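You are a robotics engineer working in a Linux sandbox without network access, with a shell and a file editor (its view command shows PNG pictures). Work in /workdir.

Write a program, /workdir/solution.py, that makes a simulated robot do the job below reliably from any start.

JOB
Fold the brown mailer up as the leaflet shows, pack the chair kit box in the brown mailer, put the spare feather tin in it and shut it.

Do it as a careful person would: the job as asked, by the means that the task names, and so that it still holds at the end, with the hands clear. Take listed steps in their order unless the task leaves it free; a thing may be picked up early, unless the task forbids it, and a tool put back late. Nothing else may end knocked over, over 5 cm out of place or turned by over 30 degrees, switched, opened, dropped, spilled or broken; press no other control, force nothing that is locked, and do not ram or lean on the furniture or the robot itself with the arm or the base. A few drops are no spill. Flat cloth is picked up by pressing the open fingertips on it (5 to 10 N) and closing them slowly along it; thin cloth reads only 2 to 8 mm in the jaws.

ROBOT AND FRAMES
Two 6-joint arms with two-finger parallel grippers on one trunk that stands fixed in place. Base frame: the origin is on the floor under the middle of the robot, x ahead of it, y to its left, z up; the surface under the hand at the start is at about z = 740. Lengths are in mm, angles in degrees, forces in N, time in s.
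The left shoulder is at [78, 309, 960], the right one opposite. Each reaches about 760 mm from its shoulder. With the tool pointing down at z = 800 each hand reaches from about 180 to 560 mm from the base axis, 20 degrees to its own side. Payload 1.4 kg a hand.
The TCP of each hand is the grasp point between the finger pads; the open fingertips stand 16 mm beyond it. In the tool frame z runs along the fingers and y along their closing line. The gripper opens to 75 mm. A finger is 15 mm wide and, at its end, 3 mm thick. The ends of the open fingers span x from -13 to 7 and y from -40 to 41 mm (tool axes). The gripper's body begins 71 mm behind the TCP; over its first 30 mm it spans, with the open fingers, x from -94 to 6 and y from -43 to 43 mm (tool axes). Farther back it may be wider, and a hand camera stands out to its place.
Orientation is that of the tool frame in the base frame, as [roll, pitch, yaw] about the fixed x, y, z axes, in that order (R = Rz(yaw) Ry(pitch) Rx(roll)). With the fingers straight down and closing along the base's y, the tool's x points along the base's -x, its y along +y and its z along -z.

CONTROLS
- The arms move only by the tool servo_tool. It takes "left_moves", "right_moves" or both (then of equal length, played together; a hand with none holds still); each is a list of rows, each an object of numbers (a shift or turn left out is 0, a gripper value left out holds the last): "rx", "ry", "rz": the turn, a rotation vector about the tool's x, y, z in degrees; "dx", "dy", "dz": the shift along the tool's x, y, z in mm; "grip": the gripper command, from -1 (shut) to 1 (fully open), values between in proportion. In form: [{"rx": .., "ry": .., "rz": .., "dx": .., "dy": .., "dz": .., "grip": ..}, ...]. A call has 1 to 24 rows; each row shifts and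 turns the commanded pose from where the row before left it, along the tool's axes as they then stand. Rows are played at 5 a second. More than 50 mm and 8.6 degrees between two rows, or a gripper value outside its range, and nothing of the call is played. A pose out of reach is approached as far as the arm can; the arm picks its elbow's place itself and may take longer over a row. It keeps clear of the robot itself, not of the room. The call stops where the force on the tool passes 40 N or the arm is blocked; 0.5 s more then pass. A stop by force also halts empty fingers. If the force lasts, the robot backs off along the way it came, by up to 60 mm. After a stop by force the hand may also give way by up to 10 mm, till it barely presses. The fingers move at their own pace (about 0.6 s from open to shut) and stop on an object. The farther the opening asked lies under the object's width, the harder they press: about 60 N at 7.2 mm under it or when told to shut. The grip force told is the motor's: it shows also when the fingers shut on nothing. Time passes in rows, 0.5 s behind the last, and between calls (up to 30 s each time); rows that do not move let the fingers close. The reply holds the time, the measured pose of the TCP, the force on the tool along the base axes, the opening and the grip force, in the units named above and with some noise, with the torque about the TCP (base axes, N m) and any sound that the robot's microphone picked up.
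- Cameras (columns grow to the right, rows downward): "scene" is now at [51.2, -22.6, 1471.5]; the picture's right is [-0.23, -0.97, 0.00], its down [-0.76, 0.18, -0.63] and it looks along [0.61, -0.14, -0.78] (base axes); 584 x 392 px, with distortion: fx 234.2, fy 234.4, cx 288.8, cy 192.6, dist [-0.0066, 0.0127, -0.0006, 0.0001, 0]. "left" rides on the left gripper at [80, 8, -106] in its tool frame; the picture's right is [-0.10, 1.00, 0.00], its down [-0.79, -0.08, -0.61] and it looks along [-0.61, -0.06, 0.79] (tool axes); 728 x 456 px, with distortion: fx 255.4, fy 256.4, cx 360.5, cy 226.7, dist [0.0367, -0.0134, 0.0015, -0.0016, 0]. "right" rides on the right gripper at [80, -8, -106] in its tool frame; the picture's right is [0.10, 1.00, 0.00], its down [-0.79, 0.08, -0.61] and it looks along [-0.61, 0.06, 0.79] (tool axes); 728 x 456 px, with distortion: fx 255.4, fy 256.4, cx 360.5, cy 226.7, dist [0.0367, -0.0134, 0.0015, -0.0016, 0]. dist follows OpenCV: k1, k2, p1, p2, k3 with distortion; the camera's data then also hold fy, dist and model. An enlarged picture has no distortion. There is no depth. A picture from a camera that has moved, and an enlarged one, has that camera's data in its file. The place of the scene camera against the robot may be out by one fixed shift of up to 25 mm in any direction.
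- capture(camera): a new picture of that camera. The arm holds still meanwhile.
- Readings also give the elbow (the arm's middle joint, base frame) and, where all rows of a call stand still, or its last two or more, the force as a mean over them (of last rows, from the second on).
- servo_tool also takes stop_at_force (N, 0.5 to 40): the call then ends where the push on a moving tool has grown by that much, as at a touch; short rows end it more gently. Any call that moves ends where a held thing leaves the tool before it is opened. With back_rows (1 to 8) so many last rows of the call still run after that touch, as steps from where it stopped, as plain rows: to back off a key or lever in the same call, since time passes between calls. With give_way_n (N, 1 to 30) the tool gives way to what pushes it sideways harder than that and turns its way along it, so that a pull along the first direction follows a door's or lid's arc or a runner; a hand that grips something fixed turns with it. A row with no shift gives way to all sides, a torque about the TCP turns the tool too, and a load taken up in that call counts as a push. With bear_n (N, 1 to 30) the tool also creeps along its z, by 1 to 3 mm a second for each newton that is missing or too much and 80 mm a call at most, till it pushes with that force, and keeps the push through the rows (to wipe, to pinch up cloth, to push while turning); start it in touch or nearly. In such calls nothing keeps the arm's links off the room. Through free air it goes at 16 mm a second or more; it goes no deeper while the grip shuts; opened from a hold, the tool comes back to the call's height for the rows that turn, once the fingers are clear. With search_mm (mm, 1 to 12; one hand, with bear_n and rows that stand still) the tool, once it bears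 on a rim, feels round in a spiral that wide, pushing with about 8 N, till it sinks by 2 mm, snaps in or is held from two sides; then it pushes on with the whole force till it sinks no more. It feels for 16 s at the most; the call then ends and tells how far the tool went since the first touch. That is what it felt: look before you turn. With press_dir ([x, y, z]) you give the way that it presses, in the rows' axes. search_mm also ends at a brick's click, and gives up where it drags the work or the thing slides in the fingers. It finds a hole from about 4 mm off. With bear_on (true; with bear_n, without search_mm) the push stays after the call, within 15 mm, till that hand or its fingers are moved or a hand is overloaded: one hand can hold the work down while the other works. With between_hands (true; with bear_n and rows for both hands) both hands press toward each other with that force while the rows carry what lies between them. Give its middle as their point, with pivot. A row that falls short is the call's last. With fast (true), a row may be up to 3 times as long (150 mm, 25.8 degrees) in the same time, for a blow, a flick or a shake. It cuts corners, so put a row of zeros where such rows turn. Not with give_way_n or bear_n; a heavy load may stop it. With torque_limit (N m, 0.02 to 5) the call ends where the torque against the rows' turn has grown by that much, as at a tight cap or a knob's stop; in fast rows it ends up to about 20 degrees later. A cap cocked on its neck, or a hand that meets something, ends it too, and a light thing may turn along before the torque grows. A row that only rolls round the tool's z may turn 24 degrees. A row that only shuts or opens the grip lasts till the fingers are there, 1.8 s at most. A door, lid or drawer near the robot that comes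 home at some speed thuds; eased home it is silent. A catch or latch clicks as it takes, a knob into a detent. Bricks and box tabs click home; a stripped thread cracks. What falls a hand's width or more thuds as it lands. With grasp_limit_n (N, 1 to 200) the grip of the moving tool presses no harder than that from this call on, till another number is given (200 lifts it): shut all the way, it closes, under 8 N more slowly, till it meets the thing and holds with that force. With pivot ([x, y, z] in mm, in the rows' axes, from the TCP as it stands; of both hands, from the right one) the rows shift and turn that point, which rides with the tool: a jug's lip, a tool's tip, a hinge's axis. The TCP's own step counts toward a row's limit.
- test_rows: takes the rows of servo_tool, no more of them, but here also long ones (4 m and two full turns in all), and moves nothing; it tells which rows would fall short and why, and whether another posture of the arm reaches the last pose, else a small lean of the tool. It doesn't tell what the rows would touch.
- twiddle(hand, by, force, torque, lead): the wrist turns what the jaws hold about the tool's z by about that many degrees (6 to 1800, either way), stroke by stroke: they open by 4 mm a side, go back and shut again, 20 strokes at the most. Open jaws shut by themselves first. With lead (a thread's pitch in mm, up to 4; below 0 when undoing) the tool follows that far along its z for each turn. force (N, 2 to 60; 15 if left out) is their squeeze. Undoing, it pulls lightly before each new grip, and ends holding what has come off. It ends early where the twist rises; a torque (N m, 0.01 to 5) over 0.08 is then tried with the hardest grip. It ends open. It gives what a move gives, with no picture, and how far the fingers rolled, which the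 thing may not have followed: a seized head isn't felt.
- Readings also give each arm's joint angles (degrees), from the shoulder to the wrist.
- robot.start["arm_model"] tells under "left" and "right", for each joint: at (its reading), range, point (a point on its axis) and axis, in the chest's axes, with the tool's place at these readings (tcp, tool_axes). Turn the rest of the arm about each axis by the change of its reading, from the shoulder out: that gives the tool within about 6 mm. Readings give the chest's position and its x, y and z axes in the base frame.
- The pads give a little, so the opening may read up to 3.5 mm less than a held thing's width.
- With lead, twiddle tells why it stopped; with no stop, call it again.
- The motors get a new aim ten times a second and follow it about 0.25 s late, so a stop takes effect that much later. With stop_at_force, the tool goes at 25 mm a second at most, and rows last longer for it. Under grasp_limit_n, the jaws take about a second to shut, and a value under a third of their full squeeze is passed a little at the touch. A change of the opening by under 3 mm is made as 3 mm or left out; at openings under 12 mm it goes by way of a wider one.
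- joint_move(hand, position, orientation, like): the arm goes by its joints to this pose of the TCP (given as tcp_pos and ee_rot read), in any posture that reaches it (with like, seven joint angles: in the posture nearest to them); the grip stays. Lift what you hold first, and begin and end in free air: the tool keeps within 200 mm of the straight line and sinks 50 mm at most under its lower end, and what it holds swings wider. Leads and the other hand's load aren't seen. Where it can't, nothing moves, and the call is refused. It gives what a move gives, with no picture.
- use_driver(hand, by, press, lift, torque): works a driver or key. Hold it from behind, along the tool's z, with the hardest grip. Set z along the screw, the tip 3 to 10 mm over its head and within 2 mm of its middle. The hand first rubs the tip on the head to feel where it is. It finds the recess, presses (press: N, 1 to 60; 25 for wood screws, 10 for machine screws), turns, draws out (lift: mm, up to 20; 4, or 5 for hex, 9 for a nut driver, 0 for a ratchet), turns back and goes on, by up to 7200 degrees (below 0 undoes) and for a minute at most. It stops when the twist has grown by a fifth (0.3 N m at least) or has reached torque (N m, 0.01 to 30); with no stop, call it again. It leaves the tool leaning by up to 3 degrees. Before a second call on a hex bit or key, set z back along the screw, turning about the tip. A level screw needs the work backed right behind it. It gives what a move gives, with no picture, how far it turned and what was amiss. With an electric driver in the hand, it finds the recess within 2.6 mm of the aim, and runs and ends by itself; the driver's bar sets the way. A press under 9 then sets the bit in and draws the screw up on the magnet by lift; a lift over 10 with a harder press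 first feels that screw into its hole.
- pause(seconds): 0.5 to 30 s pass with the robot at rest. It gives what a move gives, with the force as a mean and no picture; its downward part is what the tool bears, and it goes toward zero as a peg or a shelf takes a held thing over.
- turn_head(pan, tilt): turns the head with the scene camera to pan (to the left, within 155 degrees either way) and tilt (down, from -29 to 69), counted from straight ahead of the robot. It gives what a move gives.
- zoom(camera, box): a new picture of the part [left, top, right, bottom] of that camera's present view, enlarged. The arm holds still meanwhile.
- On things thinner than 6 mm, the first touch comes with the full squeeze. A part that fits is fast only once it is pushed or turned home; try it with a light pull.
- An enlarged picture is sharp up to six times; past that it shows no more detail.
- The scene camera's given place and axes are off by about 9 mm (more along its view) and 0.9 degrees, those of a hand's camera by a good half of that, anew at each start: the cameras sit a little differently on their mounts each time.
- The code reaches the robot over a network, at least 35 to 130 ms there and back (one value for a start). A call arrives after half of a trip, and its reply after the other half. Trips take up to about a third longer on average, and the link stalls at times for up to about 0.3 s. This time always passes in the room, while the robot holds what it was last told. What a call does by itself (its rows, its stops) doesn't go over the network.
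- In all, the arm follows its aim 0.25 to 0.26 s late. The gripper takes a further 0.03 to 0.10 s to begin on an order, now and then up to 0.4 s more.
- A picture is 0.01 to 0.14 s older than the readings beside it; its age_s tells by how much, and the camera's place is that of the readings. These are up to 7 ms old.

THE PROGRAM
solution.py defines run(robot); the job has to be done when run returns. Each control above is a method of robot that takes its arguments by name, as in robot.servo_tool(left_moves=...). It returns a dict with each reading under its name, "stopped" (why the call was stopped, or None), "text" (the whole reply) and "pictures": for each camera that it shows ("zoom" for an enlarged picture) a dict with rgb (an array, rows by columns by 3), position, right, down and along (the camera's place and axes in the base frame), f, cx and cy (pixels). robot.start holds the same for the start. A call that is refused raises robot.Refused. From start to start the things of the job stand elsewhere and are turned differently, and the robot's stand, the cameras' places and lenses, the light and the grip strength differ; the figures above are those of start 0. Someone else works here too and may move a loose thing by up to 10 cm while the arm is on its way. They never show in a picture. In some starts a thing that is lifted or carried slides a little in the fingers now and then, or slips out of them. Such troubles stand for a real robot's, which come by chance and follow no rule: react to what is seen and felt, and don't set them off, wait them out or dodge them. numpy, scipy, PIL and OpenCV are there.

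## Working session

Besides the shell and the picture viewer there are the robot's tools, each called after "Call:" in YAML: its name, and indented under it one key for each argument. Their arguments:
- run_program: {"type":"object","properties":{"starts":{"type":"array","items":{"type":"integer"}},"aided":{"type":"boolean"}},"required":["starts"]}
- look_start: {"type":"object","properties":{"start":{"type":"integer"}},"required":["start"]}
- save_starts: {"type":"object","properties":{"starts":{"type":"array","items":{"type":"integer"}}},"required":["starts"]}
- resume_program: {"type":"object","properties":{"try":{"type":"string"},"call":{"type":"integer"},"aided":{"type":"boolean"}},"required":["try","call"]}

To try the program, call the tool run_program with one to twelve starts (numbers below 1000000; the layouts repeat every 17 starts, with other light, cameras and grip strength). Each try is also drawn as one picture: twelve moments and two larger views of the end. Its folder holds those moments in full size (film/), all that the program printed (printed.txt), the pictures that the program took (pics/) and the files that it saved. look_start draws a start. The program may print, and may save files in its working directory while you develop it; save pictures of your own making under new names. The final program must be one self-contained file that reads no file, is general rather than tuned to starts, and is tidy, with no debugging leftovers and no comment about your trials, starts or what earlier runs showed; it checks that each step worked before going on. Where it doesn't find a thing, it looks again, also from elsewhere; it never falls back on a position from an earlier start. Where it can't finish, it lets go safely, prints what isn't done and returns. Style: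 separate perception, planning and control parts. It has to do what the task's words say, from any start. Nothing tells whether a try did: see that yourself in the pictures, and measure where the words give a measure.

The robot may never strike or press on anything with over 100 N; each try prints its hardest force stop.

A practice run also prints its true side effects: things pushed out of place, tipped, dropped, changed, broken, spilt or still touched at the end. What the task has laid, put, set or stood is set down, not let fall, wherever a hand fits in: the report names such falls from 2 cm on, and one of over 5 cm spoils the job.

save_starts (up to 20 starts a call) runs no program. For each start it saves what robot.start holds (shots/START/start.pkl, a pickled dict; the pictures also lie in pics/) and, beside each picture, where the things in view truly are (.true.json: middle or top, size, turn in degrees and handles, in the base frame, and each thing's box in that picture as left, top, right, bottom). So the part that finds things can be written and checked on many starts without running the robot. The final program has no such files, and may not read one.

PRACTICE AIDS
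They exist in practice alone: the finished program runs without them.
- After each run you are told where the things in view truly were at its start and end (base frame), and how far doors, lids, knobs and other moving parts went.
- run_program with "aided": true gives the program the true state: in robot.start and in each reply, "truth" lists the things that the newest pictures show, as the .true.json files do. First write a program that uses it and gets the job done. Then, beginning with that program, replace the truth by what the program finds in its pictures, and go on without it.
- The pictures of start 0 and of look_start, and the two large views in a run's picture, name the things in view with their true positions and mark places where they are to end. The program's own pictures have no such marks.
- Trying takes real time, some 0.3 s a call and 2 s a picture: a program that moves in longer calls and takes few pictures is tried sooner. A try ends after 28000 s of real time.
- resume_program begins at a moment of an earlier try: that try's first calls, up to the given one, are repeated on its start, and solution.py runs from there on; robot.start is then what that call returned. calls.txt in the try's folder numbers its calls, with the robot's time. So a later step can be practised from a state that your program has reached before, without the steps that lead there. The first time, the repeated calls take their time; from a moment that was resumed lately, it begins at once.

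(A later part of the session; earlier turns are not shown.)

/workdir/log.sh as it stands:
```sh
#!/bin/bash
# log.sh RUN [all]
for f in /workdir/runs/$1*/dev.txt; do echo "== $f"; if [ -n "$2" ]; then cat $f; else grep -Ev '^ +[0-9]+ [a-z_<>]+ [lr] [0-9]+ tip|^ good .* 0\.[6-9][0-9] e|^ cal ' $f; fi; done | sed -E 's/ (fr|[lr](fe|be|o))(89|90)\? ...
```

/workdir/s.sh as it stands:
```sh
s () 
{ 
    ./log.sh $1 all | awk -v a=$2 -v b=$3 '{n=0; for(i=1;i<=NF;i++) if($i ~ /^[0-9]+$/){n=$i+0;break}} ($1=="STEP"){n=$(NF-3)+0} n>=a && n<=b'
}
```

View /workdir/work/m1.png

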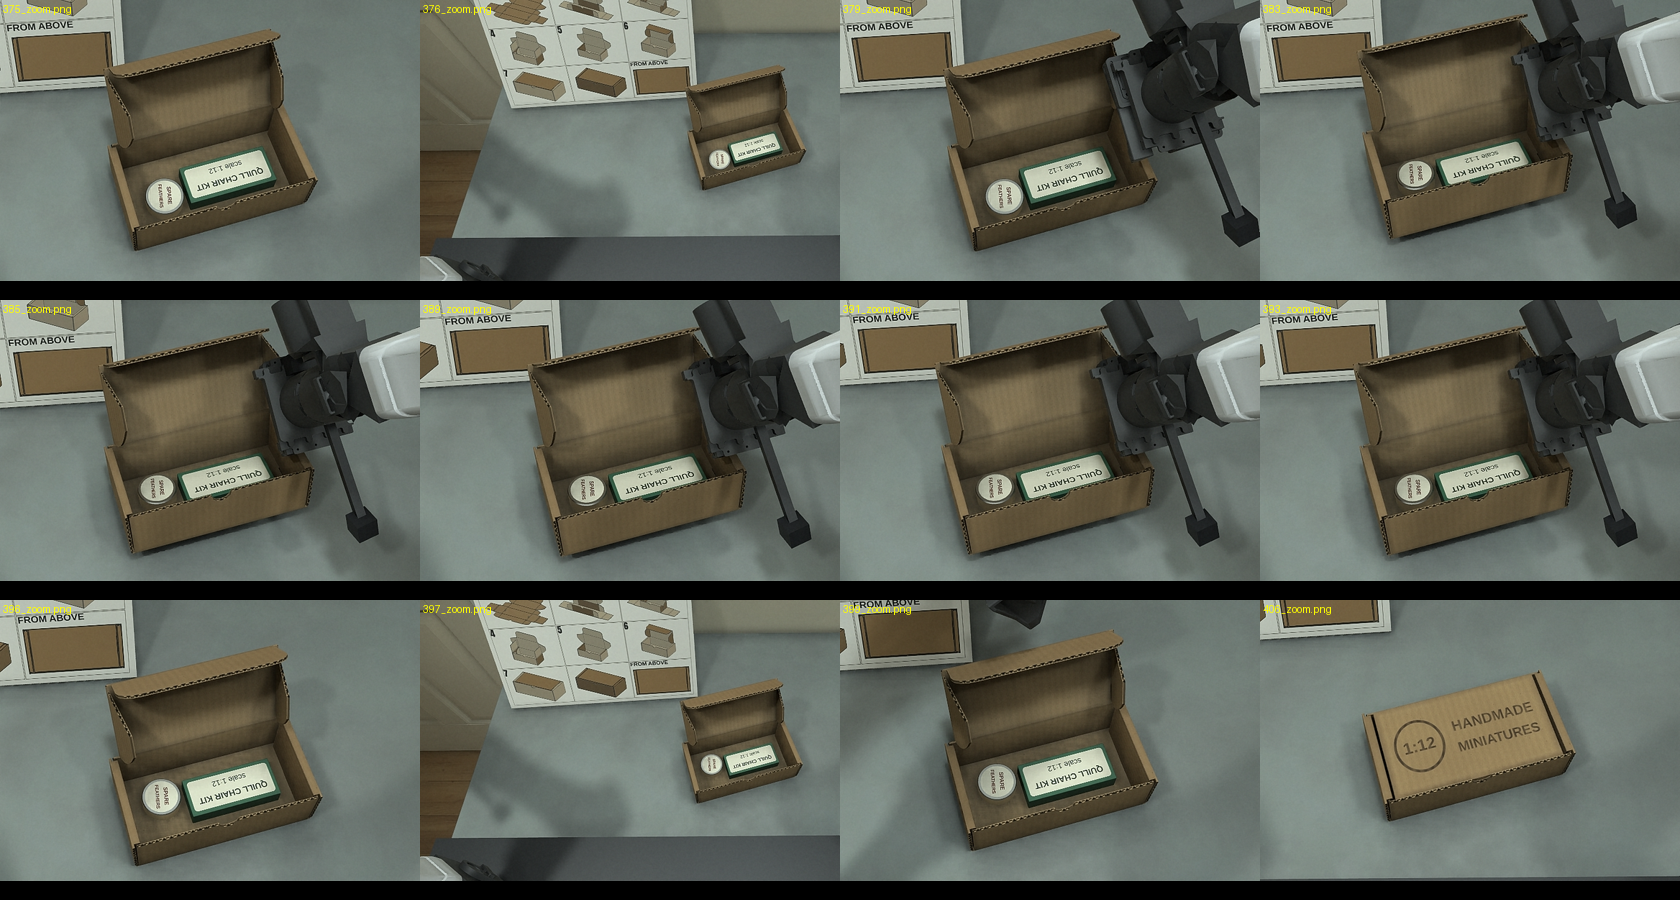

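```bash
cd /workdir; . s.sh; s 125_start125 62 72 | cut -c1-200; echo; s 125_start127 181 192 | cut -c1-200; echo; s 125_start130 368 381 | cut -c1-200; echo;  s 125_start130 165 190 | cut -c1-200
```

```text
 look 62 0.73:274 [435 -317 -21] e[0.8 -0 0 ] 
STEP 2 fold the front wall up call 62 t=77.6 real 86 
 set_aside 62 tin
 63 pick_up l 11 tip [-242 443 77] lead [0 0 -1] 0.3 F [-3 1 -0] w 75.0
 good 64 kit [381 186 -22] 0.93 e[6.7 4.8 -0.6]
 65 pick_up l 5 tip [-241 446 8] lead [-1 1 -2] 0.3 F [0 0 0] w 75.0
 66 pick_up l 6 tip [-241 446 6] lead [0 1 0] 0.3 F [1 -0 0] w 0.0
TROUBLE 66 the kit is not in the fingers ['place_blank', 'place_blank', 'g', 'set_aside', 'transfer', 'transfer', 'pick_up']
 MOVED 67 chair kit box [381 185 751] [-62 -58 0]
 67 back_off l 10 tip [-243 446 78] lead [0 1 3] 0.3 F [5 -0 -1] w 0.0
 look 68 0.76:286/0.76:284/0.76:283/0.54:214 [443 -318 -21] e[0.8 -0 0 ] fr3(0)
 69 park l 11 tip [-520 692 246] lead [1 -0 2] 0.3 F [1 2 0] w 0.0
 look 70 0.76:285/0.76:284/0.76:283/0.53:214 [443 -318 -21] e[0.8 -0 0 ] 
 good 71 kit [318 124 -11] 0.90 e[0.6 -1.6 0.4]
 good 71 tin [474 -39 0] 0.83 e[-0.7 -0.8 -0 ]
STEP 2 fold the front wall up call 71 t=108.8 real 134 
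 set_aside 71 tin
 72 pick_up l 12 tip [-277 366 78] lead [-0 0 -2] 0.5 F [-2 1 1] w 74.9

 look 181 0.57:229/0.56:217/0.15:51 [359 -129 6] e[0.8 -1.1 -0.8] fr59 ba90? li5? lfe2? lbe-33? lw2? rbe-32 rw4(1)
STEP 4 fold the right front ear in call 181 t=430.4 real 506 
 set_aside 181 tin
 182 pick_up l 18 tip [21 263 77] lead [-1 1 -1] 0.5 F [1 -1 1] w 75.2
 good 183 tin [351 137 0] 0.83 e[1.3 -0.7 -0 ]
 184 pick_up l 5 tip [22 262 20] lead [-3 2 -14] 1.2 F [-4 3 8] w 74.8
 185 pick_up l 6 tip [18 264 5] lead [1 1 1] 0.1 F [0 -1 -0] w 0.0
TROUBLE 185 the tin is not in the fingers ['prepare', 'g', 'set_aside', 'transfer', 'transfer', 'pick_up']
 MOVED 186 spare feather tin [362 133 749] [58 7 0]
 186 back_off l 10 tip [16 266 77] lead [2 0 2] 0.3 F [1 0 -2] w 0.0
 look 187 0.57:226/0.57:224/0.54:211/0.52:210 [359 -129 6] e[0.8 -1.1 -0.8] fr58 ba89(93) li5(0) tu2 lbe-31 lw6(1) rbe-32? rw4?
 188 park l 18 tip [-90 657 246] lead [1 1 3] 0.4 F [3 2 1] w 0.0
 look 189 0.57:234/0.57:234/0.53:219/0.52:219 [359 -128 6] e[0.8 -0.3 -0.8] fr58 ba89? li5? tu2 lbe-32? lw6? rbe-31 rw5(1)
 good 190 kit [478 308 -83] 0.87 e[4.3 -0.2 -0.7]
 good 190 tin [410 145 0] 0.74 e[2.4 -0.4 0 ]
STEP 4 fold the right front ear in call 190 t=476.9 real 608 
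 take 190 ('left', 'front', 62, 26, 0)
 191 approach l 18 tip [-70 94 150] lead [1 2 -2] 0.4 F [3 -3 1] w 72.4
 192 approach l 2 tip [-69 62 87] lead [-1 -0 0] 0.1 F [-3 4 1] w 72.4

 368 park l 5 tip [-164 52 199] lead [2 -1 4] 0.3 F [-2 -10 3] w 54.9
 369 park l 22 tip [220 603 243] lead [2 -2 2] 0.1 F [-4 -3 -3] w 54.9
 look 370 0.49:185 [363 -93 34] e[-2.2 -0.2 0.2] ba90? li-23? tu71? lt90? li90? rt90(93) ri90?
 good 371 kit [376 -117 -56] 0.94 e[0.6 -1.2 0.7]
 good 371 kit [374 -116 -56] 0.94 e[-0.9 -0.7 0.7]
 good 371 tin [258 195 0] 0.86 e[-2.7 -2.1 0 ]
 372 pick_up l 18 tip [69 300 76] lead [2 -2 0] 0.3 F [-1 4 -0] w 74.8
 good 373 tin [257 194 0] 0.41 e[-4.2 -2.6 0 ]
 374 pick_up l 5 tip [68 300 6] lead [2 -2 0] 0.1 F [0 0 1] w 74.8
 375 pick_up l 6 tip [67 299 5] lead [2 -1 1] 0.2 F [-0 -0 0] w 0.0
TROUBLE 375 the tin is not in the fingers ['transfer', 'transfer', 'pick_up']
 MOVED 376 chair kit box [345 299 751] [24 -413 3]
 MOVED 376 spare feather tin [251 197 749] [13 66 0]
 376 back_off l 10 tip [74 314 76] lead [3 -3 2] 0.3 F [0 -1 -2] w 0.0
 look 377 0.50:189 [363 -93 34] e[-2.2 -0.2 0.2] ba90 li-23 tu72 lt90(94) li90(86) rt90? ri90?
 378 park l 18 tip [221 601 243] lead [3 0 2] 0.4 F [-4 -2 -4] w 0.0
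 look 379 0.50:189 [363 -93 34] e[-2.2 -0.2 0.2] ba90? li-23? tu72? lt90? li90? rt90(93) ri90?
 good 380 tin [271 261 0] 0.86 e[-3.5 -2 0 ]
 381 pick_up l 14 tip [117 348 76] lead [2 -2 0] 0.3 F [4 -2 0] w 74.8

 165 lever_under_lid l 8 tip [-60 57 94] lead [-1 -2 6] 1.1 F [3 -5 -1] w 2.7
 166 lever_under_lid r 11 tip [259 -52 20] lead [-1 2 -4] 0.5 F [-3 0 2] w 0.0
 167 lever_under_lid l 4 tip [-54 47 42] lead [-0 -2 -7] 2.0 F [-6 9 3] w 2.9
 168 let_go l 21 tip [-63 46 82] lead [-1 -1 5] 0.3 F [1 1 -1] w 65.5
 look 169 0.36:72 [333 -197 -2] e[-0.7 -3.8 0.7] fr71(76) ba8(2)
 170 press_on l 2 tip [-13 17 111] lead [0 1 -2] 0.3 F [-4 6 -1] w 51.6
 171 press_on l 2 tip [-12 17 51] lead [0 3 -2] 0.5 F [7 -9 0] w 51.6
 172 press_on l 14 tip [-13 21 2] lead [-36 65 -89] 14.5 F [-2 3 23] w 51.6
 173 lever_under_lid r 22 tip [80 -56 170] lead [-10 7 -1] 2.6 F [7 -4 -0] w 0.0
 175 lever_under_lid r 12 tip [240 -48 75] lead [1 1 -3] 0.5 F [-7 1 4] w 0.0
 176 lift_off l 11 tip [-13 20 82] lead [1 0 7] 0.7 F [-2 2 -2] w 51.6
 look 177 0.30:66/0.27:53 [319 -192 9] e[0.4 -0.4 0.7] fr77 ba50(46)
 178 press_on l 13 tip [-2 158 45] lead [2 0 3] 0.3 F [2 -1 -2] w 0.0
 >> 179 left hand out of reach, approached as far as the arm can: row 12 (row 12: the arm would meet the robot's body; short by 6.0 mm and 1.0 degrees)
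 179 press_on l 12 tip [-1 159 2] lead [-0 -0 0] 0.0 F [1 4 22] w 0.0
TROUBLE 179 the left hand fell short ['press_on', 'move', 'move', 'play', 'play']
 180 back_off l 10 tip [-22 221 18] lead [24 -39 54] 13.6 F [2 -3 -2] w 0.0
 181 back_off r 10 tip [206 -147 101] lead [0 -1 3] 0.6 F [-1 3 -1] w 0.0
 look 182 0.51:196/0.52:196/0.51:199/0.33:103/0.51:193 [305 -174 10] e[-1.2 -1.9 0.7] fr79(76) ba45 tu3 lfe4(-0) lbe-4(1) lw7(2) rfe2? rbe-4(0) rw-4(-1)
 anchor 183 left [-1.1 -0.3 -1.7] None
 184 park l 16 tip [36 710 245] lead [1 0 0] 0.4 F [-2 -4 -3] w 0.0
 185 park r 12 tip [-148 -330 243] lead [-1 1 1] 0.1 F [5 -6 3] w 0.0
 look 186 0.57:231/0.58:231/0.57:241/0.55:231/0.57:234 [306 -172 10] e[-0.4 -0.5 0.7] fr75 ba47? tu4?
 good 187 kit [354 297 -3] 0.93 e[-2.5 -1 -0.3]
 good 187 tin [258 195 0] 0.86 e[-2.7 -2.1 0 ]
STEP 3 fold the back wall up call 187 t=407.5 real 541 
 take 187 ('left', 'front', 45, 20, 0)
 188 approach l 22 tip [-65 45 88] lead [1 -0 -1] 0.3 F [-2 8 -0] w 65.0
 look 189 0.46:97 [306 -173 10] e[-0.4 -1.3 1 ] fr75 ba47 tu4?
 190 take l 21 tip [-55 44 33] lead [3 1 -1] 0.3 F [-1 -0 1] w 2.4
```

```bash
cd /workdir; cat src/a_model.py
```

```text
"""Folds a die-cut mailer, packs the kit box and the tin in it and shuts it.

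The file has five parts: models, perception, planning, control and the job itself.
Lengths are in mm, angles in degrees and forces in N. A pose is a pair (point, rotation matrix).
The mailer's frame lies under the middle of its base: u (x) runs towards the lid, v (y) to the left.
"""
import re
from collections import Counter, namedtuple
from contextlib import suppress
from functools import partial
from itertools import product

import cv2
import numpy as np
from scipy import ndimage
from scipy.optimize import least_squares
from scipy.spatial import ConvexHull, cKDTree
from scipy.spatial.transform import Rotation

# ======================================================================================
# Models: geometry, the arms and the mailer
# ======================================================================================

X, Y, Z = np.eye(3)
WORLD = np.zeros(3), np.eye(3)
TABLE_Z = 740.0
SIDE = {'left': 1, 'right': -1}
OTHER = {'left': 'right', 'right': 'left'}


class Trouble(Exception):
    """A step could not be done as planned."""


class TooNear(Trouble):
    """The robot would not go where it was told, because of its own body."""


class NoWay(Trouble):
    """A good cannot be carried from where it lies to where it should go."""


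def vec(*a):
    return np.array(a, float)


def sind(a):
    return np.sin(np.radians(a))


def cosd(a):
    return np.cos(np.radians(a))


def norm(v):
    return np.linalg.norm(v, axis=-1)


def wrap(a, period=360):
    return (a + period / 2) % period - period / 2


def rot(axis, deg):
    """Rotation about a unit axis; deg may be an array."""
    K = np.array([[0, -axis[2], axis[1]], [axis[2], 0, -axis[0]], [-axis[1], axis[0], 0]], float)
    a = np.radians(deg)[..., None, None]
    return np.eye(3) + np.sin(a) * K + (1 - np.cos(a)) * (K @ K)


def from_rvec(v):
    return Rotation.from_rotvec(np.radians(v)).as_matrix()


def rvec(R):
    return np.degrees(Rotation.from_matrix(R).as_rotvec())


def turn(R, v):
    return (R @ np.asarray(v)[..., None])[..., 0]


def tr(R):
    return np.swapaxes(R, -1, -2)


def chain(a, b):
    return a[0] + turn(a[1], b[0]), a[1] @ b[1]


def inverse(a):
    return -turn(tr(a[1]), a[0]), tr(a[1])


def apply(pose, points):
    return points @ tr(pose[1]) + pose[0][..., None, :]


def on_table(spot):
    """The pose of a spot (x, y, yaw) on the table, or of an array of them."""
    spot = np.asarray(spot, float)
    return spot * [1, 1, 0] + TABLE_Z * Z, rot(Z, spot[..., 2])


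def apart(a, b):
    """How far spots are from each other, a degree counting as three millimetres."""
    return norm((a - b) * [1, 1, 3])


def mesh(*axes):
    return np.stack(np.meshgrid(*axes, indexing='ij'), -1).reshape(-1, len(axes)).astype(float)


def between(a, b, t):
    return a[0] + (b[0] - a[0]) * t, a[1] @ from_rvec(rvec(a[1].T @ b[1]) * t)


def steps_needed(a, b, step, degrees):
    return max(1, int(np.ceil(max(norm(b[0] - a[0]) / step, norm(rvec(a[1].T @ b[1])) / degrees))))


def box_gap(points, half):
    """Signed distance from a box about the origin."""
    d = np.abs(points) - half
    return norm(np.maximum(d, 0)) + np.minimum(d.max(-1), 0)


def tool(azimuth, tilt, roll=0):
    """Fingers pointing down and leaning by tilt towards the azimuth; at roll 0 the camera trails."""
    return rot(Z, azimuth) @ rot(Y, 180 - tilt) @ rot(Z, roll)


# ---------------------------------------------------------------- arms

TIP = vec(0.5, 0, 16)
JOINT_RANGE = np.array([[-148, 173], [-88, 118], [26, 168], [-88, 88], [2, 178], [-118, 118]], float)
JOINT_STIFFNESS = vec(85, 70, 75, 18, 19, 20)
FLANGE = vec(44, 0, 166.3)
TOOL_AXES = np.array([[0, 0, 1], [0, 1, 0], [-1, 0, 0]], float)
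PLATE = mesh(range(60, 161, 20), range(-420, 421, 20), [856])
UPPER_ARM, FOREARM = 264, np.hypot(245, 60)
Posture = namedtuple('Posture', 'p R joints axes')


def shoulder(hand):
    return vec(60, 300 * SIDE[hand], 960)


def forward(hand, q):
    """The tool's pose and the joints' places and axes; q may be an array of joint vectors."""
    s = SIDE[hand]
    R1 = rot(Z, -s * q[..., 0])
    R2, R3 = R1 @ rot(Y, q[..., 1]), R1 @ rot(Y, q[..., 1] + q[..., 2] - 90)
    R4 = R3 @ rot(Y, q[..., 3])
    R5 = R4 @ rot(Z, s * (q[..., 4] - 90))
    R = R5 @ rot(X, -s * q[..., 5]) @ TOOL_AXES
    p2 = shoulder(hand) + R1 @ [20, 0, 0]
    p3 = p2 + R2 @ [0, 0, UPPER_ARM]
    p4 = p3 + R3 @ [245, 0, 60]
    p5 = p4 + R4 @ [74, 0, 0]
    pitch = R1[..., 1]
    return Posture(p5 + R @ FLANGE, R, np.stack([p2 - R1 @ [20, 0, 0], p2, p3, p4, p5, p5], -2),
                   np.stack([-s * R1[..., 2], pitch, pitch, pitch, s * R4[..., 2], -s * R5[..., 0]], -2))


def solve(hand, pose):
    """Joint angles for a pose; beyond reach the arm is stretched, which JOINT_RANGE rules out."""
    s, (p, R) = SIDE[hand], pose
    w = p - R @ FLANGE - shoulder(hand)
    pan = np.degrees(np.arctan2(w[..., 1], w[..., 0]))
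    z = turn(rot(Z, -pan), R[..., 2])
    yaw = np.degrees(np.arcsin(np.clip(z[..., 1], -1, 1)))
    dip = np.degrees(np.arctan2(-z[..., 2], z[..., 0]))
    out, up = np.hypot(w[..., 0], w[..., 1]) - 20 - 74 * cosd(dip), w[..., 2] + 74 * sind(dip)
    d = np.hypot(out, up)
    inner = np.degrees(np.arccos(np.clip((UPPER_ARM ** 2 + FOREARM ** 2 - d * d) / (2 * UPPER_ARM * FOREARM), -1, 1)))
    lift = np.degrees(np.arccos(np.clip((UPPER_ARM ** 2 + d * d - FOREARM ** 2) / (2 * UPPER_ARM * d), -1, 1)))
    q2 = np.degrees(np.arctan2(out, up)) - lift
    q3 = 180 - inner + np.degrees(np.arctan2(60, 245))
    roll = tr(rot(Z, pan) @ rot(Y, dip) @ rot(Z, yaw)) @ R @ TOOL_AXES.T
    q6 = -s * np.degrees(np.arctan2(roll[..., 2, 1], roll[..., 1, 1]))
    return np.stack([-s * pan, q2, q3, wrap(dip - q2 - q3 + 90), 90 + s * yaw, q6], -1)


def joint_margin(q):
    return np.minimum(q - JOINT_RANGE[:, 0], JOINT_RANGE[:, 1] - q).min(-1)


def levers(posture, point):
    """How a point of the tool moves with each joint, in metres per radian."""
    return np.cross(posture.axes, point[..., None, :] - posture.joints) / 1000


def gravity_torque(posture):
    J, torque = posture.joints, 0
    links = [(1.47, (J[..., 1, :] + J[..., 2, :]) / 2), (0.98, (J[..., 2, :] + J[..., 3, :]) / 2),
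             (0.47, (J[..., 3, :] + J[..., 4, :]) / 2), (0.4, J[..., 4, :]), (0.7, posture.p + posture.R @ [-40, 0, -85])]
    for last, (mass, centre) in enumerate(links, 1):
        torque = torque - 9.81 * mass * levers(posture, centre)[..., 2] * (np.arange(6) <= last)
    return torque


def pressing(hand, q, contact, force):
    """The joint aim at which the soft arm, held at q, pushes with that force at the tool's point."""
    posture = forward(hand, q)
    return q + np.degrees(turn(levers(posture, posture.p + posture.R @ contact), force) / JOINT_STIFFNESS)


class Calibration:
    """Where a hand and its camera truly are at given joint readings."""
    # Joint offsets, sag per N m, play, the camera's mount (shift, turn) and the arm's base (shift, turn).
    USUAL = np.array([[0] * 6, [0, .06, .06, .4, .3, .05], [0] * 6, [0] * 6, [0] * 6], float)
    SPREAD = np.array([[1, 1, 1, 2.5, 2.5, 2.5], [.01, .05, .05, .3, .3, .3], [.01, .15, .15, .3, .3, .3],
                       [4, 4, 4, .5, .5, .5], [25, 25, 25, 1.2, 1.2, 1.2]], float)
    MIDDLE = vec(350, -100, TABLE_Z)

    def __init__(self, hand, values=USUAL):
        self.hand, self.values, self.fitted = hand, values, values is not self.USUAL
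        R = from_rvec(values[4, 3:])
        self.base = self.MIDDLE - R @ self.MIDDLE + values[4, :3], R

    def shifted(self, shift):
        """The same calibration in a world frame whose coordinates are larger by shift."""
        return Calibration(self.hand, self.values + np.r_[np.zeros(24), shift, 0, 0, 0].reshape(5, 6))

    def posture(self, q):
        g = gravity_torque(forward(self.hand, q))
        raw = forward(self.hand, q + self.values[0] + self.values[1] * g + self.values[2] * np.tanh(g / .05))
        return Posture(*chain(self.base, raw[:2]), apply(self.base, raw.joints), raw.axes @ self.base[1].T)

    def joints_for(self, pose):
        """The joint readings at which the tool truly is at this pose."""
        goal = solve(self.hand, chain(inverse(self.base), pose))
        q = goal - self.values[0]
        for _ in range(2):
            g = gravity_torque(forward(self.hand, q))
            q = goal - self.values[0] - self.values[1] * g - self.values[2] * np.tanh(g / .05)
        return q

    def camera(self, q, mount):
        """The hand camera's pose, given its nominal pose in the tool frame."""
        return chain(self.posture(q)[:2], (mount[0] + self.values[3, :3], from_rvec(self.values[3, 3:]) @ mount[1]))


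def skin(corners, step):
    """Points spread over the convex hull of the corners."""
    corners, points = np.array(corners, float), []
    for a, b, c in corners[ConvexHull(corners).simplices]:
        n = int(max(norm(b - a), norm(c - a), norm(c - b)) / step) + 1
        i, j = np.mgrid[:n + 1, :n + 1]
        points.append(a + np.outer(i[i + j <= n] / n, b - a) + np.outer(j[i + j <= n] / n, c - a))
    points = np.vstack([corners] + points)
    return np.vstack([corners, points[np.unique(np.round(points / step), axis=0, return_index=True)[1]]])


# Cross sections of a finger: z, the x of its back, its thickness.
FINGER_SECTIONS = [(16, -5, 2.5), (-11, -26, 7), (-32, -46, 15), (-43, -66, 19), (-49, -93, 22), (-65, -93, 25)]
FINGER_CORNERS = np.array([[(x, y, z) for x in (back, 6) for y in (0, thick)] for z, back, thick in FINGER_SECTIONS], float)
BODY_CORNERS = np.array([(x, y, z) for x in (-94, 6) for y in (-43, 43) for z in (-65, -101)], float)
SKINS = {True: (np.vstack([skin(FINGER_CORNERS[i:i + 2].reshape(-1, 3), step) for i, step in enumerate((6, 8, 12, 14, 14))]),
                skin(BODY_CORNERS, 14)),
         False: (FINGER_CORNERS[[0, 1, 2, 4, 5]].reshape(-1, 3), skin(BODY_CORNERS, 45))}
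LINK_RADII = np.r_[[9] * 5, 21, [35] * 3, [39] * 3, [36] * 3, [38] * 8]
ARM_BALLS = 17


def link_balls(hand, posture):
    """Centres of the balls that stand for the camera, the wrist and the forearm."""
    def line(a, b, n):
        return np.moveaxis(np.linspace(a, b, n), 0, -2)
    elbow, wrist, hub = (posture.joints[..., i, :] for i in (2, 3, 4))
    pitch, motor, z = posture.axes[..., 3, :], posture.axes[..., 4, :] * SIDE[hand], posture.R[..., 2]
    camera = apply(posture, np.linspace([0, 0, -121], [86, 8 * SIDE[hand], -121], 6))
    return np.concatenate([camera, line(hub + 35 * motor, hub + 80 * motor, 3), line(wrist - 18 * pitch, wrist + 18 * pitch, 3),
                           line(hub - 10 * z, hub + 60 * z, 3), line(wrist, elbow, 8)], -2)


def arm_shape(hand, posture, width, fine=False):
    """Points and radii that cover the hand and the forearm."""
    finger, body = SKINS[fine]
    finger = finger + Y * width / 2
    points = apply(posture, np.vstack([finger, finger * [1, -1, 1], body]))
    return np.concatenate([points, link_balls(hand, posture)], -2), np.r_[np.zeros(points.shape[-2]), LINK_RADII]


def plate_gap(points):
    return box_gap(points - [0, 0, 824], [162, 431, 32])


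def trunk_gap(hand, q, width):
    """How far a joint aim stays from the zone that the robot keeps free around its own body."""
    points, radii = arm_shape(hand, forward(hand, q), width)
    points, radii = points[..., :-8, :], np.maximum(radii[:-8] - 6, 0)
    column = np.hypot(np.hypot(points[..., 0] - 35, np.abs(points[..., 1]) - 300),
                      np.maximum(np.abs(points[..., 2] - 921) - 71, 0)) - 80
    return (np.minimum(plate_gap(points), column) - radii).min(-1) - 4


# ---------------------------------------------------------------- the mailer

CARD = 3.0
WALL = 65.0
Panel = namedtuple('Panel', 'outline parent hinge axis')


def mirrored(half):
    return half + [(u, -v) for u, v in half[::-1]]


def cut_panels():
    """The panels of the flat blank. Those of the two sides are named (part, +1) and (part, -1)."""
    def strip(u, v0, v1):
        return [(-u, v0), (u, v0), (u, v1), (-u, v1)]
    panels = {
        'base': Panel(strip(51.5, -103.3, 103.3), None, None, None),
        'front': Panel(mirrored([(-116.4, 100), (-51.5, 100)]), 'base', vec(-51.5, 0, 1.5), Y),
        'back': Panel(mirrored([(51.5, 100), (116.5, 100)]), 'base', vec(51.5, 0, 1.5), -Y),
        'lid': Panel(mirrored([(116.5, 92.3), (216.3, 92.3)]), 'back', vec(116.5, 0, 1.5), -Y),
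        'tuck': Panel(mirrored([(216.3, 87.2), (251.8, 87.2), (260.8, 85.4), (268.5, 80.4), (273.5, 72.8), (275.3, 63.9)]),
                      'lid', vec(216.3, 0, 1.5), -Y)}
    ear = [(54.9, 100), (114.5, 100), (113, 121.7), (98.3, 146.8), (59.1, 146.8), (54.9, 141)]
    inner = [(-48.5, 175.2), (48.5, 175.2), (45.7, 237.2), (10, 237.2), (8.2, 240.5), (-8.2, 240.5), (-10, 237.2), (-45.7, 237.2)]
    wing = [(120.4, 92.3), (120.4, 100), (124.7, 110.6), (130.4, 119.5), (137.6, 128.1), (147.8, 137.4), (161.7, 147.7),
            (190.1, 147.7), (209.4, 92.3)]
    for s in (1, -1):
        for name, outline, parent, hinge in (
                ('front ear', [(-u, v) for u, v in ear], 'front', 100), ('back ear', ear, 'back', 100),
                ('outer', strip(52.8, 103.3, 168.4), 'base', 103.3), ('top', strip(48.5, 168.4, 175.2), ('outer', s), 168.4),
                ('inner', inner, ('top', s), 175.2), ('wing', wing, 'lid', 92.3)):
            panels[name, s] = Panel([(u, s * v) for u, v in outline], parent, vec(0, s * hinge, 1.5), s * X)
    return panels


def outline_distances(outline):
    """Distance from a panel's outline on a 1 mm grid over the blank, zero inside."""
    outside = np.ones((600, 520), np.uint8)
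    cv2.fillPoly(outside, [np.round((np.array(outline) + [180, 300]) * 16).astype(np.int32)], 0, shift=4)
    return ndimage.distance_transform_edt(outside).astype(np.float32)


PANELS = cut_panels()
PANEL_DISTANCE = np.array([outline_distances(panel.outline) for panel in PANELS.values()])
HALF_OUTLINE = [(-105.7, 0), (-107.1, 5.4), (-111, 9.4), (-116.4, 10.9), (-116.4, 100), (-114.5, 100), (-113, 121.7),
                (-98.3, 146.8), (-59.1, 146.8), (-52.8, 146.8), (-52.8, 168.4), (-48.5, 168.4), (-45.7, 237.2), (-10, 237.2),
                (-8.2, 240.5), (8.2, 240.5), (10, 237.2), (45.7, 237.2), (48.5, 168.4), (52.8, 168.4), (52.8, 146.8),
                (59.1, 146.8), (98.3, 146.8), (113, 121.7), (114.5, 100)] \
    + PANELS['wing', 1].outline[1:] + [(216.3, 92.3)] + PANELS['tuck'].outline[:6]
BLANK_OUTLINE = np.array(mirrored(HALF_OUTLINE)[:-1])
KIT_SIZE, TIN_SIZE = vec(105, 46, 22), vec(45, 45, 19)


SIDE_PARTS = 'outer', 'top', 'inner'


def locked_side(s):
    """The hinge angles that a finished side wall holds fast."""
    return dict.fromkeys(['front', 'back', *product(('front ear', 'back ear', *SIDE_PARTS), [s])], 90)


def is_locked(angles, s):
    return angles.get(('outer', s), 0) > 82 and angles.get(('top', s), 0) + angles.get(('inner', s), 0) > 160


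def settled(angles):
    """Hinge angles as seen, put right where a finished side wall leaves them no play."""
    fast = {name: angle for s in (1, -1) if is_locked(angles, s) for name, angle in locked_side(s).items() if name != 'back'}
    return {**angles, **fast}


def springy(angles, reach):
    """The hinges that a touch may have moved, each with this reach."""
    if angles.get('back', 0) < 3:
        return {'front': reach}
    open_sides = [s for s in (1, -1) if not is_locked(angles, s)]
    names = [*product(('front ear', 'back ear'), open_sides)] + ['front', 'back'] * (len(open_sides) == 2)
    names += [(part, s) for s in open_sides for part in SIDE_PARTS if angles.get(('outer', s), 0) > 15]
    creased = angles.get('tuck', 0) > 10 or abs(angles.get('lid', 0)) > 8
    wings = {('wing', s): reach if angles.get(('wing', s), 0) < 90 else reach / 3 for s in (1, -1)}
    return {'back': 2.5, **wings, **dict.fromkeys(names, reach), **dict.fromkeys(('lid', 'tuck'), reach if creased else reach / 5)}


def panel_poses(angles):
    """Where each panel is in the mailer's frame, given the hinge angles (0 if not given)."""
    poses = {'base': (np.zeros(3), np.eye(3))}
    for name, panel in PANELS.items():
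        if panel.parent:
            R = rot(panel.axis, angles.get(name, 0))
            poses[name] = chain(poses[panel.parent], (panel.hinge - R @ panel.hinge, R))
    return poses


def on_panel(angles, name, u, v, depth=1.5):
    """A point of the blank when folded (depth 0 is the outer face), and the way its inner face looks."""
    p, R = panel_poses(angles)[name]
    return p + R @ [u, v, depth], R[:, 2]


def stacked(poses):
    return np.array([p for p, R in poses.values()]), np.array([R for p, R in poses.values()])


def beside_outline(local):
    """For points given in each panel's own frame: how far they lie outside its outline."""
    rows = np.clip(local[..., 1] + 300.5, 0, 599).astype(int)
    columns = np.clip(local[..., 0] + 180.5, 0, 519).astype(int)
    return PANEL_DISTANCE[np.arange(len(PANELS))[:, None], rows, columns]


def card_gap(stack, points):
    """Distance of points in the mailer's frame from the nearest card."""
    local = (points - stack[0][:, None]) @ stack[1]
    return np.hypot(beside_outline(local), local[..., 2] - CARD / 2).min(0) - CARD / 2


def edge_samples(outline, step, shortest=0):
    """Points along an outline, and the outward normals there."""
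    outline = np.array(outline, float)
    ahead = np.roll(outline, -1, 0)
    sense = np.sign(np.sum(outline[:, 0] * ahead[:, 1] - outline[:, 1] * ahead[:, 0]))
    points, normals = [], []
    for a, b in zip(outline, ahead):
        length = norm(b - a)
        if length > shortest:
            n = max(1, int(length / step))
            points += [[*(a + (b - a) * (k + 0.5) / n), 0] for k in range(n)]
            normals += [vec(b[1] - a[1], a[0] - b[0], 0) * sense / length] * n
    return np.array(points), np.array(normals)



CARD_RIMS = {name: np.vstack([edge_samples(panel.outline, 30, 30)[0].reshape(-1, 3), np.pad(panel.outline, ((0, 0), (0, 1)))])
             for name, panel in PANELS.items()}


def card_points(angles):
    return np.vstack([apply(pose, CARD_RIMS[name]) for name, pose in panel_poses(angles).items()])
```

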